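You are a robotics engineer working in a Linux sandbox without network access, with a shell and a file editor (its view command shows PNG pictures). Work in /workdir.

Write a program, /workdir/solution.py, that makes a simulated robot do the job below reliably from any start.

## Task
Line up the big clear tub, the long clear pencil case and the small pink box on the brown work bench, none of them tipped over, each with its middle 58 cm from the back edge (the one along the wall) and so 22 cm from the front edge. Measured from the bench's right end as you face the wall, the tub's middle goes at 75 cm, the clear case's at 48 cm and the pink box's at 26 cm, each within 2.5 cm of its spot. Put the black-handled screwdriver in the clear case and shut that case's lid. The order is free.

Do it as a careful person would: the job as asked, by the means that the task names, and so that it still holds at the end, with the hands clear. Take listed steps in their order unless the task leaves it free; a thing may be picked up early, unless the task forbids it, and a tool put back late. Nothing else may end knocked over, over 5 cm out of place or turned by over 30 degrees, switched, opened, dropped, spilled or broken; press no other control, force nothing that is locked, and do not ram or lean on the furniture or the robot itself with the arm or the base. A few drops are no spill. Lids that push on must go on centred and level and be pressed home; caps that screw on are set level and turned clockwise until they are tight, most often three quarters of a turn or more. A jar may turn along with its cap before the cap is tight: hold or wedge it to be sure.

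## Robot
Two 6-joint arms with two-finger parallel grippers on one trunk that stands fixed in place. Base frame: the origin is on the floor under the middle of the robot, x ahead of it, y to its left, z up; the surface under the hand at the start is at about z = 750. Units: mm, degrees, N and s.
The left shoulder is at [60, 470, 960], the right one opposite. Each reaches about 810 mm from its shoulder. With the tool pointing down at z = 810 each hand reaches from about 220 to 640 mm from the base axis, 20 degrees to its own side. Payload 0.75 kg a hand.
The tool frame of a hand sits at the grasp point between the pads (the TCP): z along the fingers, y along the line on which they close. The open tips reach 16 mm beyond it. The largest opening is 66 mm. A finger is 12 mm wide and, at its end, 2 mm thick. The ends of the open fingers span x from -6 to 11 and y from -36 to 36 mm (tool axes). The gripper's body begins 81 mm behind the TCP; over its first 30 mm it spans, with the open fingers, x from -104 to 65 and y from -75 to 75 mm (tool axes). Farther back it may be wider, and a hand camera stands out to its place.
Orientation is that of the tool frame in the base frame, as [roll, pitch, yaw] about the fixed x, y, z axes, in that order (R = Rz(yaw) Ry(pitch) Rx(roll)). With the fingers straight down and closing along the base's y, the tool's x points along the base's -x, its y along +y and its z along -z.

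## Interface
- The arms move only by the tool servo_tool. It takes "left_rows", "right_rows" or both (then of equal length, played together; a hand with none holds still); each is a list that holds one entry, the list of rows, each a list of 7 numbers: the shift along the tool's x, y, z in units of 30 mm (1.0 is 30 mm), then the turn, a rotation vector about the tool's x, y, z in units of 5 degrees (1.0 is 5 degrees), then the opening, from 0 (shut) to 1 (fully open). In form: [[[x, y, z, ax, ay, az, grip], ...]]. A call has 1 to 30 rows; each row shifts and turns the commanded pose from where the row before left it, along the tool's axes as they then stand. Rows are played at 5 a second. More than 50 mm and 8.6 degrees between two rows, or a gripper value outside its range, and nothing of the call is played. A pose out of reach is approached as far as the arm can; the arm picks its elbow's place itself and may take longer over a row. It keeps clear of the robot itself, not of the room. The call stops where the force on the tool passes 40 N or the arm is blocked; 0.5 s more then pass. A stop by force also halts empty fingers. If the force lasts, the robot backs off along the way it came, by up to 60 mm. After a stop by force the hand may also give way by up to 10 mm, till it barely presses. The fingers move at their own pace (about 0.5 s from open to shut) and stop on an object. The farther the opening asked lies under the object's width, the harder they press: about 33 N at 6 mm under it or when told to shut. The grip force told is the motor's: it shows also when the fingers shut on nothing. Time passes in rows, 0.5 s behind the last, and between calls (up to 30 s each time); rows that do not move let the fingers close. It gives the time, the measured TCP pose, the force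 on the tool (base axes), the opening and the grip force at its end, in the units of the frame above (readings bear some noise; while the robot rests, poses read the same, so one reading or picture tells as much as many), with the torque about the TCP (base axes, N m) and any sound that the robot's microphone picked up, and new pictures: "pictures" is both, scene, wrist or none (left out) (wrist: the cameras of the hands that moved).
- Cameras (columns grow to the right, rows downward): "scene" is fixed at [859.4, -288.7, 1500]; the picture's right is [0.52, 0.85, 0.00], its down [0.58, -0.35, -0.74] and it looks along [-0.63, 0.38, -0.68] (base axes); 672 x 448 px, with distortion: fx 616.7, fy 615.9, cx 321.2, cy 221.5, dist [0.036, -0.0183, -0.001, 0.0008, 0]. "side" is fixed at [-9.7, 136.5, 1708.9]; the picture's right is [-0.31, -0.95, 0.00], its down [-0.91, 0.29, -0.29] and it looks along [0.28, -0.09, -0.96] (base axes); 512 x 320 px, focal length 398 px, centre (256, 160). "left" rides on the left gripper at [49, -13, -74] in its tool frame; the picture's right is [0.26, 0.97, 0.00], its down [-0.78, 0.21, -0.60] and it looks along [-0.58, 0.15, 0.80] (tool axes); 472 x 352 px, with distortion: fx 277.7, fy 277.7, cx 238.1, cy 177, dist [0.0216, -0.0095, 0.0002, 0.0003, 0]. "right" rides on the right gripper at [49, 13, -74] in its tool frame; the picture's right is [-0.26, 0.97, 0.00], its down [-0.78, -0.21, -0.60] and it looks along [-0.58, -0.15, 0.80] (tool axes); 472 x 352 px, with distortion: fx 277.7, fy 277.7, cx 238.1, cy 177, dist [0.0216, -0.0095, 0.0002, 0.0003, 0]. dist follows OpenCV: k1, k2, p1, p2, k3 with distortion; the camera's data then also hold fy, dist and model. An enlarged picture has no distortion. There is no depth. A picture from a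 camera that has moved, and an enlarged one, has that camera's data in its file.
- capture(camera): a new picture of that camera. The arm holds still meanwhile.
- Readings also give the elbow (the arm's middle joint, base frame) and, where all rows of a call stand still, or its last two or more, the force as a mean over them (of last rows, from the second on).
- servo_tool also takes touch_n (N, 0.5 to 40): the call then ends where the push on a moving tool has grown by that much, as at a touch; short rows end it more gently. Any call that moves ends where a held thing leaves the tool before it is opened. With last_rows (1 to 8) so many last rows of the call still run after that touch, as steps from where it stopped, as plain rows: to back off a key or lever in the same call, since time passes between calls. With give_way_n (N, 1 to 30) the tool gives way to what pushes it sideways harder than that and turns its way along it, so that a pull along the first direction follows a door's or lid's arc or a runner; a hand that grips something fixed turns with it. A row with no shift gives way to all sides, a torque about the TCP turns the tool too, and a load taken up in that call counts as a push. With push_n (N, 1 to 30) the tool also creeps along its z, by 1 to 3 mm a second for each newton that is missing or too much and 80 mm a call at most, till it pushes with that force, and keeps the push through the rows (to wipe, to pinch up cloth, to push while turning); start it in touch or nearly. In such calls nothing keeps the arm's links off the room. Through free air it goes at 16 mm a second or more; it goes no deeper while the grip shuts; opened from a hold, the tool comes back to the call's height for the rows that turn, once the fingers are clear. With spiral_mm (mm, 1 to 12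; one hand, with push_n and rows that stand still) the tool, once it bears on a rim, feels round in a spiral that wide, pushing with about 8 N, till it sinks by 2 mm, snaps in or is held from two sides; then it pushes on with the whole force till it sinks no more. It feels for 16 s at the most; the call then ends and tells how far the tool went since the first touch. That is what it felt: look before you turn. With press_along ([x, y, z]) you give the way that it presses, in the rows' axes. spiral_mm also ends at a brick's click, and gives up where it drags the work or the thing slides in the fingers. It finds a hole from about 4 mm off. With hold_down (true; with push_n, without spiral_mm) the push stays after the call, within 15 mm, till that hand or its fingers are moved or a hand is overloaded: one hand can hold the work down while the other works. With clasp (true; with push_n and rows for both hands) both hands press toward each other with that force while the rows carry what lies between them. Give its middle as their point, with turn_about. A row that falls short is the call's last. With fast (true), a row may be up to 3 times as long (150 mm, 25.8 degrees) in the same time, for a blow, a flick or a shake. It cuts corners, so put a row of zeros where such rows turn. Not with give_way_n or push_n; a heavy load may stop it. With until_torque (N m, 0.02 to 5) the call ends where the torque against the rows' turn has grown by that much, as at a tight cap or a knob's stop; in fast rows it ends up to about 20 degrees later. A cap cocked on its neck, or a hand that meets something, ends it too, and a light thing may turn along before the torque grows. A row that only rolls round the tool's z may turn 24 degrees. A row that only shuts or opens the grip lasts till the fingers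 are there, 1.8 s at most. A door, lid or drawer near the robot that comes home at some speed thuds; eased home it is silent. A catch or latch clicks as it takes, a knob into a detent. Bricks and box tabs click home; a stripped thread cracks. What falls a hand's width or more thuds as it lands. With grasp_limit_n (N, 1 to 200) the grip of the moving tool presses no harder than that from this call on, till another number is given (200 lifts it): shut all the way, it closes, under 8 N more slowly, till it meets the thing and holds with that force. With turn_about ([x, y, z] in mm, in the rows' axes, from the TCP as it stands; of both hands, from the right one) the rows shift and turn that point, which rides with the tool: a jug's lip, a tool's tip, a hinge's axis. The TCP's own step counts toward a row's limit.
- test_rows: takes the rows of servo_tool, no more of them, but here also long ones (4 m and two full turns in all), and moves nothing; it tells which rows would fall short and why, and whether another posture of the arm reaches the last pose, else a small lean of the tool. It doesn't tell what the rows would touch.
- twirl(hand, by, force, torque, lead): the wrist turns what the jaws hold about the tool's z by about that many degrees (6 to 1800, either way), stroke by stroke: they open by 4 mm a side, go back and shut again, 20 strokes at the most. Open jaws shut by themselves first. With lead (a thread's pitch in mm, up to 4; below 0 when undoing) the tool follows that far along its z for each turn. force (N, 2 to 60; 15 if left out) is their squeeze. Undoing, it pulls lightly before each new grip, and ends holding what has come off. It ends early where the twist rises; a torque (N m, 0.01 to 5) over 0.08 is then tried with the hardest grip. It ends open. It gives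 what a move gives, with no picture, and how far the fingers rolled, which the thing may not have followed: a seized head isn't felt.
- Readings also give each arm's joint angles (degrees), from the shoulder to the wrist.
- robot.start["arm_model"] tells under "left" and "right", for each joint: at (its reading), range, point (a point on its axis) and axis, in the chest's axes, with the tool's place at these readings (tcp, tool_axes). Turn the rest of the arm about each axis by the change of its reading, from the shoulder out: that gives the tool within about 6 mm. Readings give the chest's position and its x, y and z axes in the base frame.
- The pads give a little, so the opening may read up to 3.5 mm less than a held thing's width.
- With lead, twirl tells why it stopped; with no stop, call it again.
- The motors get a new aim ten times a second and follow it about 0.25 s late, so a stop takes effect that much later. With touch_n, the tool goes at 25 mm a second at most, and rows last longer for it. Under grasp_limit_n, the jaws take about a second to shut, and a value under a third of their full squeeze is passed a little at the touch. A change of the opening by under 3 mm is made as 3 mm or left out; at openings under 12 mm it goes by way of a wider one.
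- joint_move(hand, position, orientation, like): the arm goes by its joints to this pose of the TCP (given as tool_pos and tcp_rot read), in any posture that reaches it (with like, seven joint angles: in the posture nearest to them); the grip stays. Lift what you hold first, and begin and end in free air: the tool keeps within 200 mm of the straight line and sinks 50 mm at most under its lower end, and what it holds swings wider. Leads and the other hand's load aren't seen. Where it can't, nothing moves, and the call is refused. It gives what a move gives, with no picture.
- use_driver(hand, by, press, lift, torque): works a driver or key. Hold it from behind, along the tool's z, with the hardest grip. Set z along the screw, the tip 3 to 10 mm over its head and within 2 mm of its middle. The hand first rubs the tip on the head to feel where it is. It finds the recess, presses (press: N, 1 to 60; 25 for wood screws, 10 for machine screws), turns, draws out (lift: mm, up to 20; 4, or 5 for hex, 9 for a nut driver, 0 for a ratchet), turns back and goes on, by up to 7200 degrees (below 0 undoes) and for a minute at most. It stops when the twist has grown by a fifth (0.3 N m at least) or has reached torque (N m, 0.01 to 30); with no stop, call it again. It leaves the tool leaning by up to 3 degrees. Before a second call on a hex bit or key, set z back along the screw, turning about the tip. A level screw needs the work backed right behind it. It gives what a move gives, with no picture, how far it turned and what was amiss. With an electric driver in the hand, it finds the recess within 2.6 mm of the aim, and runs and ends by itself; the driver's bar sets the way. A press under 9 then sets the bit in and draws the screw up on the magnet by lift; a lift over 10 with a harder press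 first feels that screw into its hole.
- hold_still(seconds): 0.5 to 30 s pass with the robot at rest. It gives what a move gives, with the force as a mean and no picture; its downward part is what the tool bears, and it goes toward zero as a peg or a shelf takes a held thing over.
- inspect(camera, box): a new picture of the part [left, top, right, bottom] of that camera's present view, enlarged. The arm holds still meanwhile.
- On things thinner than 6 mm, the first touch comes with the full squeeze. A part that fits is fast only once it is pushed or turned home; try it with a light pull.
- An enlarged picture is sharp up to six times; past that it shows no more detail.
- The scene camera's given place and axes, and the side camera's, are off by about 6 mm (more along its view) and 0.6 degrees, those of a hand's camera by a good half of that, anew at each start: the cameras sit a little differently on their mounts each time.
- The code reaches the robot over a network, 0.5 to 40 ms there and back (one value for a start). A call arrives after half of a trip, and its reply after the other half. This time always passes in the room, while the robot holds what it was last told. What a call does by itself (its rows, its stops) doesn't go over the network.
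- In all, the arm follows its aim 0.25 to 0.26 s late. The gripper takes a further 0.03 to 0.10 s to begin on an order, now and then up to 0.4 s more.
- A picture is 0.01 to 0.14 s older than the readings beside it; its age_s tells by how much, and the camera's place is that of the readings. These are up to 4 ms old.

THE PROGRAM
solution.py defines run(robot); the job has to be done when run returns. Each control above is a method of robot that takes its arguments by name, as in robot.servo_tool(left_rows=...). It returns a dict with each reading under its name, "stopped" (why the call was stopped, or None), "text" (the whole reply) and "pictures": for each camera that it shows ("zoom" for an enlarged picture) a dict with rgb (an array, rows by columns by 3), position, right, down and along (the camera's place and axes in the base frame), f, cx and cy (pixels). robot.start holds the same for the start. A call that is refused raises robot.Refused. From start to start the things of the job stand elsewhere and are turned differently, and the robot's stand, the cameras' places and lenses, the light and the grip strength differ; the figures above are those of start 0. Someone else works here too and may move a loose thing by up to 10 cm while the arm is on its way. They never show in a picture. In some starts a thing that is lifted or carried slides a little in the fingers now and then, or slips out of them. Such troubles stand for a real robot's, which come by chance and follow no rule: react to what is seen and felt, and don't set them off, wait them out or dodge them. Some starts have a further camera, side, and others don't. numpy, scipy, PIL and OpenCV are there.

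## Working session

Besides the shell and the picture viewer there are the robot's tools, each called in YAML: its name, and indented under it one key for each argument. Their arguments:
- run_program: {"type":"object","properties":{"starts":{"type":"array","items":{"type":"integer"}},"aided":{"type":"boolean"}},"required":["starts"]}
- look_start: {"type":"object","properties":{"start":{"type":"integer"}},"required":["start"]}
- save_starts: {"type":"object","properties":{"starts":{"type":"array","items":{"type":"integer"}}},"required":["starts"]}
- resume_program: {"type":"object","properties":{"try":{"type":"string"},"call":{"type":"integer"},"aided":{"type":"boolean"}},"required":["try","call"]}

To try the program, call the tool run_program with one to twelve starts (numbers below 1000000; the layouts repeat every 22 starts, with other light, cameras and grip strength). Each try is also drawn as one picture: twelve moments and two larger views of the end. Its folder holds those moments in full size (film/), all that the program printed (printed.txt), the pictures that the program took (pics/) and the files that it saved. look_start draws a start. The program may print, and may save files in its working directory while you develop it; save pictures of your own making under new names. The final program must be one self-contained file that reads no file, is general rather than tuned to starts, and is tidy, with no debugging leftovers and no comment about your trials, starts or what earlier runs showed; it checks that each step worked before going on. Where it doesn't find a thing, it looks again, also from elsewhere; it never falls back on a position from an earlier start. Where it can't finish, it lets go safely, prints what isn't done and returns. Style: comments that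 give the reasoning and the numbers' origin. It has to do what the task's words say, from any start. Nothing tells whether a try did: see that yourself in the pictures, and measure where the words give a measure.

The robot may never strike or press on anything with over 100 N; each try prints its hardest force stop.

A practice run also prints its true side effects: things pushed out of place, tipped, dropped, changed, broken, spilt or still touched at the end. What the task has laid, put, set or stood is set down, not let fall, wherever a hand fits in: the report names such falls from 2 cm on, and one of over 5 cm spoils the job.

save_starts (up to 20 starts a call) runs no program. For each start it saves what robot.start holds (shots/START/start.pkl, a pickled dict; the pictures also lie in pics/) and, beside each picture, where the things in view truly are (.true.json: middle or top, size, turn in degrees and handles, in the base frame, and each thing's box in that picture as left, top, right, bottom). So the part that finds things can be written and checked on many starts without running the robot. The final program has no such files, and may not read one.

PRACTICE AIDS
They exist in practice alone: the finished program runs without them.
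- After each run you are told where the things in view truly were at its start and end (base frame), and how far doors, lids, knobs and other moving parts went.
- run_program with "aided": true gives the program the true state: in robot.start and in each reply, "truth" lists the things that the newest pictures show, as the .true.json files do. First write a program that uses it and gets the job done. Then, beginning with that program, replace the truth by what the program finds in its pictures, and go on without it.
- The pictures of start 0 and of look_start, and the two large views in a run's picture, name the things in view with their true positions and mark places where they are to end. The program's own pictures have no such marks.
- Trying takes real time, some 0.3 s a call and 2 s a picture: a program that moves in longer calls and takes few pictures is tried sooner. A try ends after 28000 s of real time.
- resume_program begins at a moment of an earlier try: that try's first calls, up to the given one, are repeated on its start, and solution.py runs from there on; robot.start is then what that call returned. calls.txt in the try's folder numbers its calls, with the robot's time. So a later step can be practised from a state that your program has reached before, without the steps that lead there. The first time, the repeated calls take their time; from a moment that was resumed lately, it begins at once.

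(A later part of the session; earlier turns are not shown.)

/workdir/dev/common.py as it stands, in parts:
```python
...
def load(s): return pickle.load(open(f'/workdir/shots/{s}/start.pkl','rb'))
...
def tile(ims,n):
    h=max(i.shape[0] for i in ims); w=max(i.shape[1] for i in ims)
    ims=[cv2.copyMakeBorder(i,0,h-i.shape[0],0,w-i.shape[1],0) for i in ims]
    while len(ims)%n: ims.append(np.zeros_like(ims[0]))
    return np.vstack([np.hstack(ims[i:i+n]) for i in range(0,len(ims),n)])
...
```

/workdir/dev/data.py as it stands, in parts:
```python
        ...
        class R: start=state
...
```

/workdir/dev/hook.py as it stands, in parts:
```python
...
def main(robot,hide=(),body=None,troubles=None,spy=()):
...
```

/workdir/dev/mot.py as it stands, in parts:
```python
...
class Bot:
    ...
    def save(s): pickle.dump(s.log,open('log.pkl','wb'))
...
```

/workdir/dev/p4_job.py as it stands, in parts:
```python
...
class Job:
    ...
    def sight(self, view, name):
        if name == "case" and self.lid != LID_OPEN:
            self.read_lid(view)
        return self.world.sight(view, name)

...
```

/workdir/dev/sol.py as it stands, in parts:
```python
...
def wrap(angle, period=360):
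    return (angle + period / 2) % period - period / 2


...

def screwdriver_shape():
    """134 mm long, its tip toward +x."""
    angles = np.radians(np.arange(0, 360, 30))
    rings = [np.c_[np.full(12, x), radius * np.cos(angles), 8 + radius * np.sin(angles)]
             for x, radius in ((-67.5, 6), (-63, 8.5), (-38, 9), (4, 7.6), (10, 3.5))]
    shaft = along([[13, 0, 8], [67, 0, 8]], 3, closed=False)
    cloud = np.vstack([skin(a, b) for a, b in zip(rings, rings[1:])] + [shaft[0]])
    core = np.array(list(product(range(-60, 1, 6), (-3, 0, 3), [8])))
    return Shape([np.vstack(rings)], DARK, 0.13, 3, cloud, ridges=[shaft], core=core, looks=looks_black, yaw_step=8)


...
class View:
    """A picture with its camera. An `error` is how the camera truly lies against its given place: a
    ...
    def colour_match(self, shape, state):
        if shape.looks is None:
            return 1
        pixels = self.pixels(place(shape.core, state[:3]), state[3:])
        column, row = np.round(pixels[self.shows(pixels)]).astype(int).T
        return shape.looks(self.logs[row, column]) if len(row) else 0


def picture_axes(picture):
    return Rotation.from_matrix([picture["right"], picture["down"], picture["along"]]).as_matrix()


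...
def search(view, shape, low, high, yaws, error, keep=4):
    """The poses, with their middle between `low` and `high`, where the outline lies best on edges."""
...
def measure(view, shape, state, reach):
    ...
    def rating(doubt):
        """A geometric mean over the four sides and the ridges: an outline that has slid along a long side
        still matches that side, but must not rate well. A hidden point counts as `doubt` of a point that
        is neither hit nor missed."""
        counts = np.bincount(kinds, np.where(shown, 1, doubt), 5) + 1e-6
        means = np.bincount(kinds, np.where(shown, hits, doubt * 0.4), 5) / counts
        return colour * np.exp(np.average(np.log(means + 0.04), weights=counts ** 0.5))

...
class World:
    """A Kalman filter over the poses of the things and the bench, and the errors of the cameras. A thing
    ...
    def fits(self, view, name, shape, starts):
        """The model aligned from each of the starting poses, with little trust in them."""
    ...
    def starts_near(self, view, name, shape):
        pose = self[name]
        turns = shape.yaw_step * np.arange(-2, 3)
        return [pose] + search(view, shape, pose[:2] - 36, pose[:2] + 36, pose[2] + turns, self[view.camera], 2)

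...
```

View /tmp/m1.png

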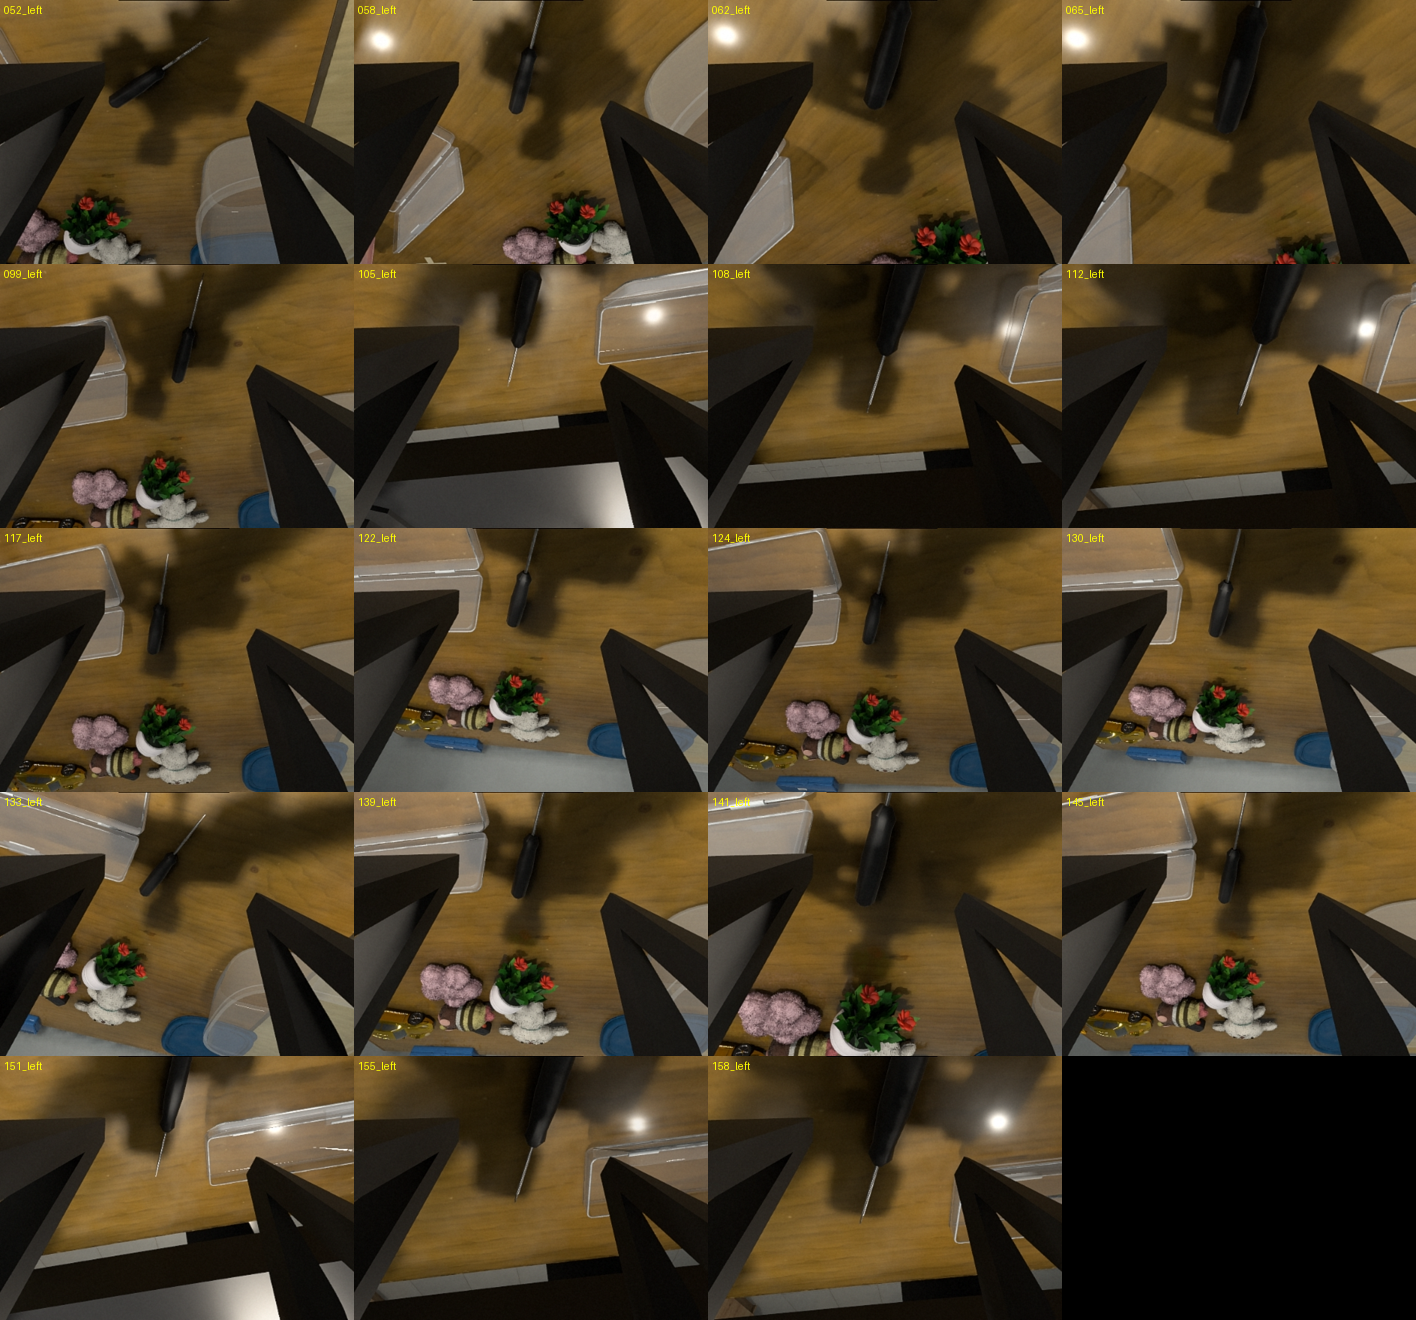

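```bash
cd /workdir/dev; cat replay.py; echo ------; cat sdtint.py; echo ------; sed -n 70,140p hook.py; ls ../runs/*/log.pkl 2>/dev/null | wc -l; ls ../runs/026*/ | head -20; nproc
```

```text
# replay the filter on logged pictures: replay.py [every] [noside] runs...
from data import *
from scipy.spatial.transform import Rotation
import time
def I(a): return np.round(a).astype(int).tolist()
def replay(r,every,noside,verbose=False,ims=None):
    L=pickle.load(open(f'/workdir/runs/{r}/log.pkl','rb')); W=sol.World(); last={}; lastn=None; out=[]; rel={}
    tb=next(e['truth'] for e in L if e['name']=='bench' and e['truth'] is not None)
    ab=W.absorb; lf={}
    def absorb(n,c,f): lf['f']=f; ab(n,c,f)
    W.absorb=absorb
    def bench(v,e):
        if 'cand' in sys.argv and v.camera in('left','right'):
            f0=W.fits
            def fits(*a):
                F=list(f0(*a)); seen=[]
                for f in sorted(F,key=lambda f:-f.evidence):
                    k=(round(f.score,1),round(f.evidence,2))
                    if k not in [x[0] for x in seen] and f.score>.35: seen.append((k,f))
                if seen: print(r,e['n'],*[f"| {f.score:.2f} e{f.evidence:.2f} n{v.shows(sol.outline(v,a[2],f.state[:3],f.state[3:])[2]).sum()} s{W.surprise('bench',v.camera,f):.0f}" for k,f in seen[:3]])
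                return F
            W.fits=fits
        ok=W.sight_bench(v); W.__dict__.pop('fits',None)
        if ok or e['name']=='bench': out.append(f"{e['n']}{v.camera[:2]}"+(f"{np.round(W['bench']-tb,1).tolist()}{lf['f'].score:.2f}" if ok else 'NO'))
        if ok and ims is not None and v.camera in('left','right'):
            im=cv2.convertScaleAbs(e['picture']['rgb'][:,:,::-1].copy(),alpha=1.3); st=lf['f'].state
            for q in sol.outline(v,sol.bench_shape(),st[:3],st[3:])[2]:
                if abs(q).max()<2000: cv2.circle(im,tuple(np.int32(q.round())),1,(0,255,0),-1)
            cv2.putText(im,f"{r} {e['n']} {lf['f'].score:.2f}",(3,214),0,.5,(255,255,0),1); ims.append(im[:220])
    for e in L:
        if noside and e['camera']=='side': continue
        v=sol.View(e['camera'],e['picture'],e['eye'],e['axes'],e['pivot'])
        v.usable=np.unpackbits(e['usable'])[:v.usable.size].reshape(v.usable.shape).astype(bool)
        c=v.camera; hand=c in('left','right')
        if hand and e['n']!=lastn:
            p,a=last.get(c,(np.array([350,0,1030.]),v.axes)); W.hand_moved(c,np.linalg.norm(v.pivot-p),np.degrees(Rotation.from_matrix(a@v.axes.T).magnitude())); last[c]=(v.pivot,v.axes)
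        lastn=e['n']; n=e['name']
        if n=='bench': bench(v,e); continue
        if e['ok']:
            sh=e.get('shape') or W.shapes[n]; W.shapes[n]=sh; st=e['state']
            if e['prior'][0][1][0,0]>1000: W.moved_to(n,st[:3])
            _,mean,cov=W.prior(n,c); loose=sol.block_diag(np.diag([15.**2,15**2,10**2]),cov[3:,3:])
            f=sol.align(v,sh,st,np.r_[st[:3],mean[3:]],loose,(3,3))
            if f:
                if not(np.abs(f.state[:3]-W[n]).max()<30 and W.surprise(n,c,f)<30): W.moved_to(n,f.state[:3])
                W.absorb(n,c,f)
                if every and hand: bench(v,e)
                if e['truth'] is not None and e['fresh'] and n in sol.SPOTS:
                    rel.setdefault(n,[]).append(sol.relative(W[n],W['bench'])[:2]-(e['truth']-tb)[:2])
    if verbose: print(' '.join(out).replace(', ',','))
    if 'q' not in sys.argv: print(r,'bench',I(W['bench']-tb),'rel last',{n[:4]:I(x[-1]) for n,x in rel.items()},'max',{n[:4]:I(np.abs(x).max(0)) for n,x in rel.items()})
    return np.array([x[-1] for x in rel.values()]),np.vstack(list(rel.values()))
if __name__=='__main__':
    runs=[a for a in sys.argv[1:] if '_start' in a] or '015_start7 016_start1 016_start10 016_start3 016_start6 016_start8 017_start0 017_start3 017_start8 018_start2 018_start4 018_start5 018_start9 018_start19'.split()
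    for a in sys.argv[1:]:
        if '=' in a: exec(a,vars(sol))
    ims=[] if 'show' in sys.argv else None
    R=[replay(r,'every' in sys.argv,'noside' in sys.argv,'v' in sys.argv,ims) for r in runs]
    print('bench y rel',I([r[0][:,1].mean() for r in R]),'x',I([r[0][:,0].mean() for r in R]))
    for k in(0,): A=np.vstack([r[k] for r in R]); print('rms',np.sqrt((A**2).mean(0)).round(1),'mean',A.mean(0).round(1),'max',np.abs(A).max(0).round(1))
    if ims: cv2.imwrite('/tmp/a.png',tile(ims[:20],4))
------
# screwdriver on wood: true evidence against best false evidence, per tint
from data import *
from multiprocessing import Pool
cv2.setNumThreads(1)
items=[]
for d in sorted(glob.glob('/workdir/runs/02[0246]_*')):
    L=pickle.load(open(d+'/log.pkl','rb')); c=None
    tb=next(e['truth'] for e in L if e['name']=='bench' and e['truth'] is not None)
    for e in L:
        if e['name']=='case' and e['truth'] is not None: c=e['truth']
        if e['name']=='screwdriver' and e['truth'] is not None and not(c is not None and np.linalg.norm((e['truth']-c)[:2])<35): items.append((d.split('/')[-1],e,tb))
def one(k):
    d,e,tb=items[k]; r=[]
    v=sol.View(e['camera'],e['picture'],e['eye'],e['axes'],e['pivot']); v.usable=np.unpackbits(e['usable'])[:v.usable.size].reshape(v.usable.shape).astype(bool)
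    for tint in ((-1,0,.6),(-1,0,.35)):
        W=sol.World(); sh=W.shapes['screwdriver']; sh.tint=tint; W.mean[W.slots[v.camera]]=e['prior'][0][0][3:]; W.mean[W.slots['screwdriver']]=e['truth']
        t=e['truth']; area=sol.WORK_AREA if v.camera in('scene','side') or not e['prior'][1] else (t[:2]-130,t[:2]+130)
        F=[f for f in W.fits(v,'screwdriver',sh,sol.search(v,sh,*area,np.arange(0,360,8),W[v.camera])) if f.state[0]-tb[0]>5]
        good=lambda f:np.linalg.norm((f.state[:2]-t[:2]))<30 and abs(sol.wrap(f.state[2]-t[2]))<20
        r+=[max([f.evidence for f in F if good(f)],default=0),max([f.evidence for f in F if not good(f)],default=0)]
    return r
if __name__=='__main__':
    with Pool(2) as P: R=np.array(P.map(one,range(len(items))))
    np.set_printoptions(precision=2,suppress=True,linewidth=150); print(len(R))
    for cams in(('scene','side'),('left','right')):
        m=np.array([e['camera'] in cams for _,e,_ in items]); A=R[m]
        for j in (0,2): print(cams,j,'n',m.sum(),'right',((A[:,j]>.56)&(A[:,j]>A[:,j+1])).sum(),'wrong',((A[:,j+1]>.56)&(A[:,j]<A[:,j+1])).sum(),'true pct',np.percentile(A[:,j],[15,30,50]),'false pct',np.percentile(A[:,j+1],[50,80,95]))
    for (d,e,_),r in zip(items,R):
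        if (r[1]>max(.56,r[0])) or (r[3]>max(.56,r[2])): print(d,e['n'],e['camera'],r)
------
        def f(s,*a,**kw):
            t0=time.time(); r=g(s,*a,**kw); print(f'{P.n} t={P.t:.0f} {k}',fmt(s,a,r),f'{time.time()-t0:.0f}s' if k=='plan' else ''); sys.stdout.flush(); return r
        setattr(cls,k,f)
    G=lambda g:f'{g.arm.name} tips{I(g.tips)} h{g.heading} t{g.tilt} l{g.lean} o{g.opening}'
    trace(sol.Job,'plan',lambda s,a,r:(a[0],r and (G(r[0]),r[1].frame,I(r[1].offset))))
    trace(sol.Job,'take',lambda s,a,r:(a[0],G(a[1]),'gap',float(a[1].arm.reading('finger_gap')),'off',I(a[1].arm.here().position-a[1].stance(s.world[a[0]]).position),'Fz',I(a[1].arm.reading('contact_force')[2])))
    trace(sol.Job,'read_lid',lambda s,a,r:(s.lid,P.T.get('clear pencil case lid',{}).get('now')))
    trace(sol.Job,'shut_lid',lambda s,a,r:r); trace(sol.Job,'drag_case',lambda s,a,r:r)
    trace(sol.Arm,'calibrate',lambda s,a,r:s.mount_error.round(1))
def main(robot,hide=(),body=None,troubles=None,spy=()):
    SPY[:]=spy
    if troubles: sol.MOST_TROUBLES=troubles
    out=sys.stdout; sys.stdout=open('out.txt','w'); P=Proxy(robot,hide); LOG=[]; install(P,LOG); t0=time.time()
    try: (body or sol.run)(P)
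    except Exception: traceback.print_exc(file=sys.stdout); print('CRASH',file=out)
    try:
        b=P.pose('bench'); print('END',{n[:4]:I(P.pose(n)[:2]-b[:2]-sol.SPOTS[n]) for n in sol.SPOTS},'sd',I(sol.relative(P.pose('screwdriver'),P.pose('case'))),'lid',P.T['clear pencil case lid']['now'],P.T['pink box lid']['now'])
    except Exception: pass
    print('real',round(time.time()-t0),'calls',P.n); sys.stdout.flush()
    pickle.dump(LOG,open('log.pkl','wb')); sys.stdout=out
93
../runs/026_start205/:
calls.txt
film
film.png
log.pkl
out.txt
pics
printed.txt
solution.py
trace.txt

../runs/026_start2345/:
calls.txt
film
film.png
log.pkl
out.txt
pics
printed.txt
solution.py
2
```

```bash
cd /workdir/dev; cat > sd3.py <<'E'
# hand looks at the screwdriver on wood that failed although it was where it was expected
from data import *
items=[]
for f in sorted(glob.glob('/workdir/runs/0[23]*/log.pkl')):
    try: L=pickle.load(open(f,'rb'))
    except Exception as x: continue
    c=None; tb=next((e['truth'] for e in L if e['name']=='bench' and e['truth'] is not None),None)
    for e in L:
        if e['name']=='case' and e['truth'] is not None: c=e['truth']
        if e['name']=='screwdriver' and e['truth'] is not None and e['fresh'] and tb is not None:
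            e=dict(e); e.pop('shape',None); e['incase']=bool(c is not None and np.linalg.norm((e['truth']-c)[:2])<35); e['run']=f.split('/')[-2]; e['tb']=tb
            items.append(e)
pickle.dump(items,open('/tmp/sd.pkl','wb'))
H=[e for e in items if e['camera'] in('left','right') and not e['incase'] and e['prior'][1]]
near=[e for e in H if np.linalg.norm((e['prior'][0][0][:2]-e['truth'][:2]))<20]
print(len(items),len(H),len(near),'failed',sum(not e['ok'] for e in near))
for e in near:
    if not e['ok']: print(e['run'],e['n'],e['score'] and round(e['score'],2),None if e['state'] is None else np.round(e['state'][:3]-e['truth']))
E
python sd3.py
```

```text
513 350 299 failed 0
```

```bash
cd /workdir/dev; cat > ../solution.py <<'E'
import sys; sys.path.insert(0,'/workdir/dev')
import hook, offcentre
def run(robot): hook.main(robot,body=offcentre.run)
E
```

```text
(no output)
```

run_program:
  starts: [1117,944070,7249]
  aided: true

```text
start 1117: the program ran to its end; ended at 405 s after 314 calls; force stops 0; side effects: none; picture: runs/035_start1117/film.png
truly, at the start (base frame, mm): clear pencil case middle [308.0, -54.0, 760.0], turned -90.0 degrees; work bench top [580.0, 160.0, 750.0], turned -90.0 degrees; screwdriver middle [344.0, 186.0, 758.0], turned 116.0 degrees; clear pencil case top [308.0, -54.0, 752.0], turned -90.0 degrees; clear pencil case lid middle [360.0, -54.0, 799.0], turned to 115.0 degrees (shut 0.0, open 115.0); storage tub middle [539.0, 320.0, 802.0], turned 2.0 degrees; pink box middle [292.0, -280.0, 761.0], turned -90.0 degrees; pink box lid middle [350.0, -280.0, 805.0], turned to 115.0 degrees (shut 0.0, open 115.0); artificial plant middle [583.0, 34.0, 781.0], turned -129.0 degrees; plush flower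 middle [592.0, -99.0, 768.0]; striped plush pig middle [684.0, -101.0, 776.0]; drive stick middle [712.0, -154.0, 787.0], turned to -0.0 degrees (shut 0.0, open 25.0)
truly, at the end (base frame, mm): clear pencil case middle [405.0, -18.0, 760.0], turned -92.0 degrees; work bench top [580.0, 160.0, 750.0], turned -90.0 degrees; screwdriver middle [409.0, 3.0, 760.0], turned -95.0 degrees; clear pencil case top [406.0, -18.0, 752.0], turned -92.0 degrees; clear pencil case lid middle [403.0, -18.0, 776.0], turned to -0.0 degrees (shut 0.0, open 115.0); storage tub middle [398.0, 250.0, 802.0], turned 2.0 degrees; pink box middle [403.0, -241.0, 761.0], turned -90.0 degrees; pink box lid middle [461.0, -240.0, 805.0], turned to 115.0 degrees (shut 0.0, open 115.0)
truly, parts that move: clear pencil case lid turns from 0 (shut) to 115 (open) degrees: 115 at the start, -0 to 115 on the way, -0 at the end; pink box lid turns from 0 (shut) to 115 (open) degrees: 115 at the start, 115 to 115 on the way, 115 at the end; drive stick turns from 0 (shut) to 25 (open) degrees: -0 at the start, -0 to -0 on the way, -0 at the end; rear wheels turns from 0 (shut) to 360 (open) degrees: 0 at the start, 0 to 0 on the way, 0 at the end; front wheels turns from 0 (shut) to 360 (open) degrees: 0 at the start, 0 to 0 on the way, 0 at the end; light button slides from 0 (shut) to 3 (open) mm: -0 at the start, -0 to -0 on the way, -0 at the end

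start 944070: the program ran to its end; ended at 359 s after 280 calls; force stops 0; side effects: none; picture: runs/035_start944070/film.png
truly, at the start (base frame, mm): clear pencil case middle [330.0, -129.0, 760.0], turned -90.0 degrees; work bench top [630.0, 110.0, 750.0], turned -90.0 degrees; screwdriver middle [283.0, 244.0, 758.0], turned 177.0 degrees; clear pencil case top [331.0, -129.0, 752.0], turned -90.0 degrees; clear pencil case lid middle [383.0, -129.0, 799.0], turned to 115.0 degrees (shut 0.0, open 115.0); storage tub middle [570.0, 210.0, 802.0], turned -90.0 degrees; pink box middle [344.0, -409.0, 761.0], turned -90.0 degrees; pink box lid middle [403.0, -409.0, 805.0], turned to 115.0 degrees (shut 0.0, open 115.0); plush flower middle [642.0, -149.0, 768.0]; artificial plant middle [633.0, -16.0, 781.0], turned -129.0 degrees
truly, at the end (base frame, mm): clear pencil case middle [453.0, -62.0, 760.0], turned -93.0 degrees; work bench top [630.0, 110.0, 750.0], turned -90.0 degrees; screwdriver middle [459.0, -38.0, 760.0], turned -95.0 degrees; clear pencil case top [453.0, -62.0, 752.0], turned -93.0 degrees; clear pencil case lid middle [451.0, -62.0, 776.0], turned to -0.0 degrees (shut 0.0, open 115.0); storage tub middle [446.0, 203.0, 802.0], turned -89.0 degrees; pink box middle [449.0, -285.0, 761.0], turned -91.0 degrees; pink box lid middle [507.0, -286.0, 805.0], turned to 114.9 degrees (shut 0.0, open 115.0)
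truly, parts that move: clear pencil case lid turns from 0 (shut) to 115 (open) degrees: 115 at the start, -0 to 115 on the way, -0 at the end; pink box lid turns from 0 (shut) to 115 (open) degrees: 115 at the start, 114.9 to 115 on the way, 114.9 at the end; drive stick turns from 0 (shut) to 25 (open) degrees: -0 at the start, -0 to -0 on the way, -0 at the end; rear wheels turns from 0 (shut) to 360 (open) degrees: 0 at the start, 0 to 0 on the way, 0 at the end; front wheels turns from 0 (shut) to 360 (open) degrees: 0 at the start, 0 to 0 on the way, 0 at the end; light button slides from 0 (shut) to 3 (open) mm: -0 at the start, -0 to -0 on the way, -0 at the end

start 7249: the program ran to its end; ended at 367 s after 282 calls; force stops 0; side effects: none; picture: runs/035_start7249/film.png
truly, at the start (base frame, mm): clear pencil case middle [260.0, -130.0, 760.0], turned -90.0 degrees; work bench top [580.0, 110.0, 750.0], turned -90.0 degrees; screwdriver middle [243.0, 70.0, 758.0], turned -120.0 degrees; clear pencil case top [261.0, -130.0, 752.0], turned -90.0 degrees; clear pencil case lid middle [313.0, -130.0, 799.0], turned to 115.0 degrees (shut 0.0, open 115.0); storage tub middle [505.0, 316.0, 802.0], turned 90.0 degrees; pink box middle [246.0, -292.0, 761.0], turned -90.0 degrees; pink box lid middle [305.0, -292.0, 805.0], turned to 115.0 degrees (shut 0.0, open 115.0); plush flower middle [592.0, -149.0, 768.0]; artificial plant middle [583.0, -16.0, 781.0], turned -129.0 degrees; striped plush pig middle [684.0, -151.0, 776.0]; drive stick middle [712.0, -204.0, 787.0], turned to -0.0 degrees (shut 0.0, open 25.0)
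truly, at the end (base frame, mm): clear pencil case middle [394.0, -59.0, 760.0], turned -90.0 degrees; work bench top [580.0, 110.0, 750.0], turned -90.0 degrees; screwdriver middle [403.0, -44.0, 760.0], turned -89.0 degrees; clear pencil case top [395.0, -59.0, 752.0], turned -90.0 degrees; clear pencil case lid middle [392.0, -59.0, 776.0], turned to -0.0 degrees (shut 0.0, open 115.0); storage tub middle [402.0, 194.0, 802.0], turned 91.0 degrees; pink box middle [402.0, -290.0, 761.0], turned -91.0 degrees; pink box lid middle [460.0, -291.0, 805.0], turned to 115.0 degrees (shut 0.0, open 115.0)
truly, parts that move: clear pencil case lid turns from 0 (shut) to 115 (open) degrees: 115 at the start, -0 to 115 on the way, -0 at the end; pink box lid turns from 0 (shut) to 115 (open) degrees: 115 at the start, 115 to 115 on the way, 115 at the end; drive stick turns from 0 (shut) to 25 (open) degrees: -0 at the start, -0 to -0 on the way, -0 at the end; rear wheels turns from 0 (shut) to 360 (open) degrees: 0 at the start, 0 to 0 on the way, 0 at the end; front wheels turns from 0 (shut) to 360 (open) degrees: 0 at the start, 0 to 0 on the way, 0 at the end
```

```bash
cd /workdir; cp dev/cand_032.py solution.py; for d in runs/035_*; do echo $d; grep -E "screwd|Trouble|lid:|END" $d/out.txt | grep -v " plan \| take " | cut -c1-110 | head -42; done
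```

```text
runs/035_start1117
    22 scene screwd NO 0.52 e0.52 d[-344, -186, -116]  6s
    23 side screwd ok 0.85 e0.85 d[-4, -6, 1]  
    43 left screwd ok 0.72 e0.72 d[0, -3, 0]  
    48 left screwd ok 0.80 e0.78 d[0, -3, 0]  
    51 left screwd ok 0.67 e0.61 d[0, -3, 0]  
    54 left screwd ok 0.64 e0.59 d[0, -3, 0]  
carry screwdriver left 44 0 case [  1  19 -90]
    103 right screwd ok 0.81 e0.74 d[1, -5, 1]  
    143 right screwd ok 0.86 e0.86 d[3, -6, -2]  
    182 left screwd ok 0.94 e0.94 d[10, -1, -4]  
lid: holder left 36 cost 0.2 driver at [  7.  23. -94.]
END {'case': [5, 2], 'pink': [3, -1], 'tub': [-2, 0]} sd [3, 21, -93] lid -0.0 115.0
runs/035_start7249
    22 scene screwd ok 0.81 e0.81 d[-5, -6, 0]  5s
    23 side screwd ok 0.79 e0.79 d[-4, -6, 0]  
    41 left screwd ok 0.68 e0.68 d[-2, -4, 0]  
    90 left screwd ok 0.69 e0.66 d[-2, -3, 0]  
    93 left screwd ok 0.79 e0.71 d[-2, -3, 0]  
    96 left screwd ok 0.80 e0.73 d[-2, -3, 0]  
carry screwdriver left 44 0 case [  1  19 -90]
    147 right screwd ok 0.82 e0.82 d[4, -5, 1]  
lid: holder left 36 cost 0.8 driver at [  9.  17. -86.]
END {'case': [-6, 11], 'pink': [2, 0], 'tub': [2, -6]} sd [9, 15, -89] lid -0.0 115.0
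runs/035_start944070
    23 scene screwd ok 0.68 e0.68 d[-8, -9, 1]  4s
    24 side screwd ok 0.86 e0.86 d[-5, -6, 0]  
    42 left screwd ok 0.50 e0.50 d[-5, -3, 0]  
    87 left screwd ok 0.53 e0.53 d[-3, -3, 0]  
    90 left screwd ok 0.52 e0.51 d[-4, -3, 0]  
    93 left screwd ok 0.49 e0.49 d[-3, -2, 0]  
carry screwdriver left 44 0 case [  1  19 -90]
    143 right screwd ok 0.75 e0.75 d[2, -6, 0]  
lid: holder left 36 cost 1.2 driver at [  5.  22. -89.]
END {'case': [3, 8], 'pink': [-1, 5], 'tub': [-4, 3]} sd [5, 24, -92] lid -0.0 114.9
```

```bash
cd /workdir/dev; python sd3.py; cat > sd4.py <<'E'
from data import *
items=pickle.load(open('/tmp/sd.pkl','rb'))
H=[e for e in items if e['camera'] in('left','right') and not e['incase'] and e['ok']]
S=np.array([e['score'] for e in H]); print(len(H),np.percentile(S,[1,3,10,25,50]).round(2))
src=open('sol.py').read().replace("        return colour * np.exp(","        DBG[doubt]=(colour,means.round(2),counts.round())\n        return colour * np.exp(")
g={'DBG':{}, '__name__':'sol'}; exec(src,g)
ims=[]
for k in np.argsort(S)[:12]:
    e=H[k]; v=g['View'](e['camera'],e['picture'],e['eye'],e['axes'],e['pivot']); v.usable=np.unpackbits(e['usable'])[:v.usable.size].reshape(v.usable.shape).astype(bool)
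    out=[]
    for tint in (g['DARK'],(-1,0,.3),g['BLACK']):
        sh=g['screwdriver_shape'](); sh.tint=tint; f=g['measure'](v,sh,e['state'],3); out.append(round(f.score,2))
        if tint==g['DARK']: d=g['DBG'][0.05]
    print(e['run'],e['n'],out,'colour %.2f'%d[0],d[1],d[2])
    im=cv2.convertScaleAbs(e['picture']['rgb'][:,:,::-1].copy(),alpha=1.8); px=g['outline'](v,sh,e['state'][:3],e['state'][3:])[2]
    c=np.clip(px.mean(0).astype(int),[80,80],[392,272]); im=cv2.resize(im[c[1]-80:c[1]+80,c[0]-80:c[0]+80],None,fx=2,fy=2)
    for q in (px-c+80)*2+.5: cv2.circle(im,tuple(np.int32(q.round())),1,(0,255,0),-1)
    ims.append(im)
cv2.imwrite('/tmp/a.png',tile(ims,4))
E
python sd4.py
```

```text
536 362 311 failed 0
343 [0.52 0.55 0.61 0.68 0.74]
026_start659 89 [np.float64(0.47), np.float64(0.55), np.float64(0.61)] colour 1.00 [0.61 0.43 0.12 0.4  0.94] [17.  6. 17.  0. 18.]
035_start944070 93 [np.float64(0.49), np.float64(0.52), np.float64(0.55)] colour 1.00 [0.29 0.55 0.53 0.4  0.54] [18.  6. 18.  0. 18.]
035_start944070 42 [np.float64(0.5), np.float64(0.5), np.float64(0.5)] colour 1.00 [0.35 0.02 0.62 0.78 0.91] [27.  3. 27.  6. 14.]
035_start944070 90 [np.float64(0.52), np.float64(0.55), np.float64(0.56)] colour 1.00 [0.29 0.63 0.51 0.4  0.61] [14.  4. 16.  0. 18.]
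026_start205 90 [np.float64(0.52), np.float64(0.56), np.float64(0.59)] colour 1.00 [0.48 0.12 0.71 0.65 0.4 ] [26.  4. 27.  7.  1.]
035_start944070 87 [np.float64(0.53), np.float64(0.62), np.float64(0.65)] colour 0.85 [0.64 0.52 0.66 0.49 0.52] [27.  4. 27.  3. 18.]
030_start1013 95 [np.float64(0.53), np.float64(0.64), np.float64(0.68)] colour 1.00 [0.42 0.4  0.58 0.56 0.4 ] [25.  0. 23.  7.  1.]
031_start1011 92 [np.float64(0.54), np.float64(0.64), np.float64(0.72)] colour 1.00 [0.64 0.57 0.19 0.4  0.96] [18.  6. 21.  0. 18.]
020_start4 42 [np.float64(0.54), np.float64(0.46), np.float64(0.4)] colour 1.00 [0.85 0.84 0.83 0.74 0.03] [22.  3. 15.  1.  8.]
022_start20 137 [np.float64(0.54), np.float64(0.61), np.float64(0.65)] colour 1.00 [0.35 0.4  0.67 0.64 0.4 ] [20.  0. 19.  7.  1.]
030_start1013 93 [np.float64(0.55), np.float64(0.68), np.float64(0.73)] colour 1.00 [0.44 0.4  0.6  0.57 0.4 ] [20.  0. 19.  7.  1.]
030_start1011 317 [np.float64(0.55), np.float64(0.7), np.float64(0.74)] colour 1.00 [0.71 0.   0.66 0.87 0.68] [26.  3. 27.  8.  2.]
```

View /tmp/a.png

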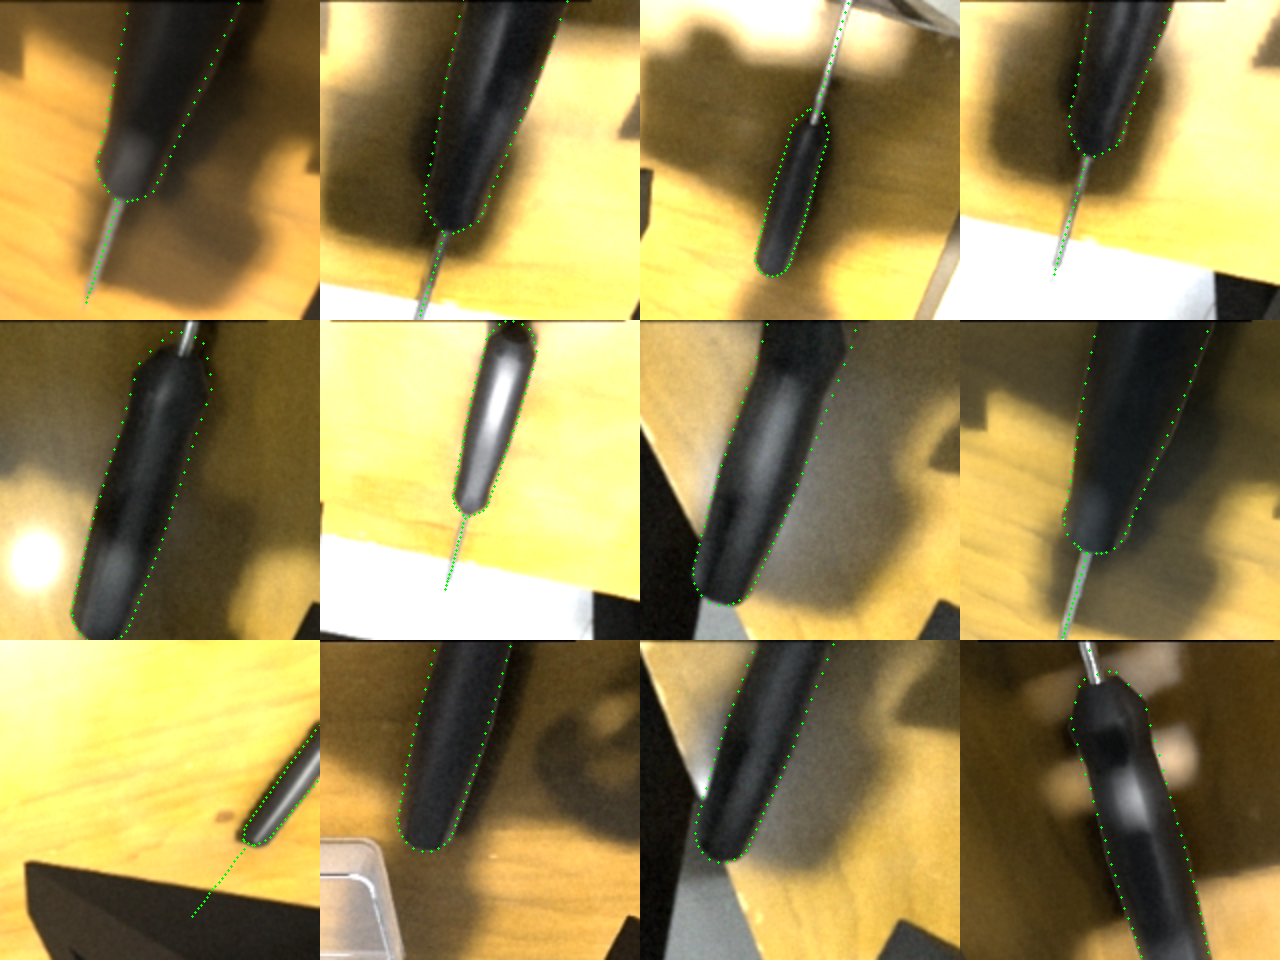

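```bash
cd /workdir/dev; cat > sd5.py <<'E'
from data import *
from multiprocessing import Pool
cv2.setNumThreads(1)
items=pickle.load(open('/tmp/sd.pkl','rb'))
H=[e for e in items if e['camera'] in('left','right') and not e['incase'] and e['ok'] and e['prior'][1] and np.linalg.norm(e['state'][:2]-e['truth'][:2])<20]
OPT=[((-1,0,.6),.13),((-1,0,.6),.09),((-1,0,.3),.13),((-1,0,.3),.1),((-1,0,0),.13)]
def one(k):
    e=H[k]; rng=np.random.default_rng(k)
    v=sol.View(e['camera'],e['picture'],e['eye'],e['axes'],e['pivot']); v.usable=np.unpackbits(e['usable'])[:v.usable.size].reshape(v.usable.shape).astype(bool)
    t=e['state'][:3]; a=rng.uniform(0,6.28); off=t+np.r_[rng.uniform(35,100)*np.array([np.cos(a),np.sin(a)]),rng.uniform(-20,20)]
    r=[]
    for tint,c in OPT:
        W=sol.World(); sh=W.shapes['screwdriver']; sh.tint=tint; sh.contrast=c; W.mean[W.slots[v.camera]]=e['state'][3:]
        good=lambda f:np.linalg.norm((f.state[:2]-t[:2]))<15 and abs(sol.wrap(f.state[2]-t[2]))<15
        F=list(W.fits(v,'screwdriver',sh,[t])); tr=max([f.score for f in F if good(f)],default=0)
        W.mean[W.slots['screwdriver']]=off
        F=[f for f in W.fits(v,'screwdriver',sh,W.starts_near(v,'screwdriver',sh)) if f.state[0]-e['tb'][0]>5 and not good(f)]
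        r.append([tr,max([f.score for f in F if np.abs(f.state[:3]-off).max()<30],default=0),max([f.evidence for f in F],default=0)])
    return r
if __name__=='__main__':
    with Pool(2) as P: R=np.array(P.map(one,range(len(H))))
    np.set_printoptions(precision=2,suppress=True,linewidth=150); print(len(R)); np.save('/tmp/R.npy',R)
    for j,o in enumerate(OPT): print(o,'true',np.percentile(R[:,j,0],[0,1,3,10,50]),'false score',np.percentile(R[:,j,1],[90,97,99,100]),'false evidence',np.percentile(R[:,j,2],[90,97,99,100]))
E
time python sd5.py
```

```text
330
((-1, 0, 0.6), 0.13) true [0.47 0.51 0.54 0.64 0.75] false score [0.1  0.26 0.36 0.53] false evidence [0.38 0.52 0.58 0.82]
((-1, 0, 0.6), 0.09) true [0.54 0.56 0.62 0.7  0.81] false score [0.13 0.29 0.49 0.59] false evidence [0.43 0.54 0.6  0.85]
((-1, 0, 0.3), 0.13) true [0.53 0.55 0.58 0.67 0.8 ] false score [0.11 0.33 0.46 0.53] false evidence [0.42 0.51 0.61 0.68]
((-1, 0, 0.3), 0.1) true [0.55 0.59 0.63 0.71 0.83] false score [0.12 0.34 0.44 0.52] false evidence [0.44 0.53 0.62 0.69]
((-1, 0, 0), 0.13) true [0.48 0.56 0.6  0.68 0.82] false score [0.11 0.28 0.47 0.53] false evidence [0.45 0.52 0.61 0.68]
real	1m13.541s
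user	2m20.405s
sys	0m2.955s
```

```bash
cd /workdir/dev; cat > sd6.py <<'E'
# whole sight() on logged pictures, per tint and contrast: right / wrong / nothing
from data import *
from multiprocessing import Pool
cv2.setNumThreads(1)
H=[e for e in pickle.load(open('/tmp/sd.pkl','rb')) if not e['incase']]
OPT=[((-1,0,.6),.13),((-1,0,.6),.1),((-1,0,.45),.11),((-1,0,.3),.11)]
def one(k):
    e=H[k]; r=[]; t=e['truth']
    v=sol.View(e['camera'],e['picture'],e['eye'],e['axes'],e['pivot']); v.usable=np.unpackbits(e['usable'])[:v.usable.size].reshape(v.usable.shape).astype(bool)
    for tint,c in OPT:
        W=sol.World(); sh=W.shapes['screwdriver']; sh.tint=tint; sh.contrast=c
        (m,cov),found=e['prior']; slot=np.r_[W.slots['screwdriver'],W.slots[v.camera]]; W.mean[slot]=m; W.covariance[np.ix_(slot,slot)]=cov-sol.MODEL_ERROR
        W.mean[W.slots['bench']]=e['tb']
        if found: W.found.add('screwdriver')
        ok=W.sight(v,'screwdriver'); p=W['screwdriver']
        r.append(0 if not ok else 1 if np.linalg.norm(p[:2]-t[:2])<25 and abs(sol.wrap(p[2]-t[2]))<15 else -1)
    return r
if __name__=='__main__':
    with Pool(2) as P: R=np.array(P.map(one,range(len(H)),4))
    for cams in(('scene',),('side',),('left','right')):
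        m=np.array([e['camera'] in cams for e in H])
        print(cams,m.sum(),[(o,int((R[m,j]==1).sum()),int((R[m,j]==-1).sum())) for j,o in enumerate(OPT)])
E
time python sd6.py
```

```text
Still running in the background as job /tmp/bash_jobs.1000/0ad94f03d4e6 (pid 9805).
```

```bash
cat /tmp/bash_jobs.1000/0ad94f03d4e6/stdout /tmp/bash_jobs.1000/0ad94f03d4e6/stderr; ps aux | grep sd6 | head
```

```text
agent    10036  0.0  0.0   4320  2688 ?        S    10:34   0:00 grep sd6
```

```bash
cat /tmp/bash_jobs.1000/0ad94f03d4e6/stdout /tmp/bash_jobs.1000/0ad94f03d4e6/stderr
```

```text
('scene',) 55 [(((-1, 0, 0.6), 0.13), 44, 0), (((-1, 0, 0.6), 0.1), 41, 0), (((-1, 0, 0.45), 0.11), 40, 0), (((-1, 0, 0.3), 0.11), 40, 0)]
('side',) 45 [(((-1, 0, 0.6), 0.13), 40, 1), (((-1, 0, 0.6), 0.1), 40, 1), (((-1, 0, 0.45), 0.11), 40, 1), (((-1, 0, 0.3), 0.11), 40, 1)]
('left', 'right') 377 [(((-1, 0, 0.6), 0.13), 336, 7), (((-1, 0, 0.6), 0.1), 340, 7), (((-1, 0, 0.45), 0.11), 339, 7), (((-1, 0, 0.3), 0.11), 337, 5)]

real	20m24.627s
user	40m17.155s
sys	0m5.297s
```

```bash
cd /workdir/dev; cat > sd7.py <<'E'
from data import *
import json
for run,ns,c in (('034_start1117',(105,108,112,117,122,124,130,139,141,145),(320,150)),('032_start944070',(146,151,153,159,165,170,174,177),(283,244))):
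  for n in ns:
    f=f'/workdir/runs/{run}/pics/{n:03d}_left'; j=json.load(open(f+'.json')); j['rgb']=cv2.imread(f+'.png')[:,:,::-1].copy()
    ax=sol.picture_axes(j); v=sol.View('left',j,pivot=np.array(j['position'])+ax.T@np.array([0,-6,89.]))
    out=[]
    for tint,k in (((-1,0,.6),.13),((-1,0,.6),.1),((-1,0,.3),.11)):
        W=sol.World(); sh=W.shapes['screwdriver']; sh.tint=tint; sh.contrast=k; c=np.array(c,float); W.mean[W.slots['screwdriver']]=[*c,180]
        F=list(W.fits(v,'screwdriver',sh,sol.search(v,sh,c-70,c+70,np.arange(152,209,8),np.zeros(6),6)))
        b=max(F,key=lambda f:f.evidence); out.append(f'{b.score:.2f} {np.round(b.state[:3])} col {v.colour_match(sh,b.state):.2f}')
    print(run,n,*out,sep=' | ')
E
python sd7.py
```

```text
034_start1117 | 105 | 0.71 [332. 139. 155.] col 1.00 | 0.76 [334. 139. 153.] col 1.00 | 0.78 [336. 138. 153.] col 1.00
034_start1117 | 108 | 0.71 [326. 131. 152.] col 1.00 | 0.77 [326. 131. 152.] col 1.00 | 0.85 [326. 131. 152.] col 1.00
034_start1117 | 112 | 0.77 [341. 108. 152.] col 1.00 | 0.82 [341. 108. 152.] col 1.00 | 0.85 [341. 108. 152.] col 1.00
034_start1117 | 117 | 0.68 [363.  86. 153.] col 1.00 | 0.73 [363.  86. 154.] col 1.00 | 0.75 [362.  87. 153.] col 1.00
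034_start1117 | 122 | 0.79 [360.  82. 152.] col 1.00 | 0.83 [360.  82. 153.] col 1.00 | 0.84 [357.  84. 152.] col 1.00
034_start1117 | 124 | 0.78 [367.  84. 153.] col 1.00 | 0.83 [367.  84. 153.] col 1.00 | 0.82 [367.  84. 153.] col 1.00
034_start1117 | 130 | 0.77 [358.  82. 152.] col 1.00 | 0.81 [358.  82. 152.] col 1.00 | 0.83 [357.  83. 152.] col 1.00
034_start1117 | 139 | 0.62 [363.  87. 153.] col 1.00 | 0.70 [364.  86. 154.] col 1.00 | 0.68 [360.  89. 152.] col 1.00
034_start1117 | 141 | 0.62 [360.  87. 152.] col 1.00 | 0.69 [360.  87. 152.] col 1.00 | 0.71 [359.  87. 152.] col 1.00
034_start1117 | 145 | 0.76 [367.  86. 153.] col 1.00 | 0.81 [367.  86. 153.] col 1.00 | 0.77 [362.  89. 153.] col 1.00
032_start944070 | 146 | 0.45 [291. 241. 179.] col 0.76 | 0.47 [290. 241. 179.] col 0.76 | 0.56 [289. 241. 179.] col 0.76
032_start944070 | 151 | 0.46 [284. 249. 178.] col 1.00 | 0.49 [284. 249. 178.] col 1.00 | 0.50 [282. 249. 177.] col 1.00
032_start944070 | 153 | 0.79 [297. 247. 178.] col 0.97 | 0.82 [297. 247. 178.] col 0.97 | 0.84 [297. 251. 177.] col 0.97
032_start944070 | 159 | 0.46 [294. 246. 178.] col 0.79 | 0.47 [293. 242. 179.] col 0.79 | 0.54 [294. 244. 178.] col 0.79
032_start944070 | 165 | 0.65 [285. 248. 178.] col 1.00 | 0.69 [285. 248. 178.] col 1.00 | 0.70 [286. 248. 177.] col 1.00
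032_start944070 | 170 | 0.47 [283. 245. 177.] col 0.82 | 0.48 [285. 245. 177.] col 0.85 | 0.66 [289. 245. 177.] col 0.91
032_start944070 | 174 | 0.52 [289. 243. 178.] col 1.00 | 0.57 [289. 243. 179.] col 1.00 | 0.58 [289. 244. 177.] col 1.00
032_start944070 | 177 | 0.51 [308. 243. 177.] col 1.00 | 0.56 [308. 243. 177.] col 1.00 | 0.62 [309. 243. 177.] col 1.00
```

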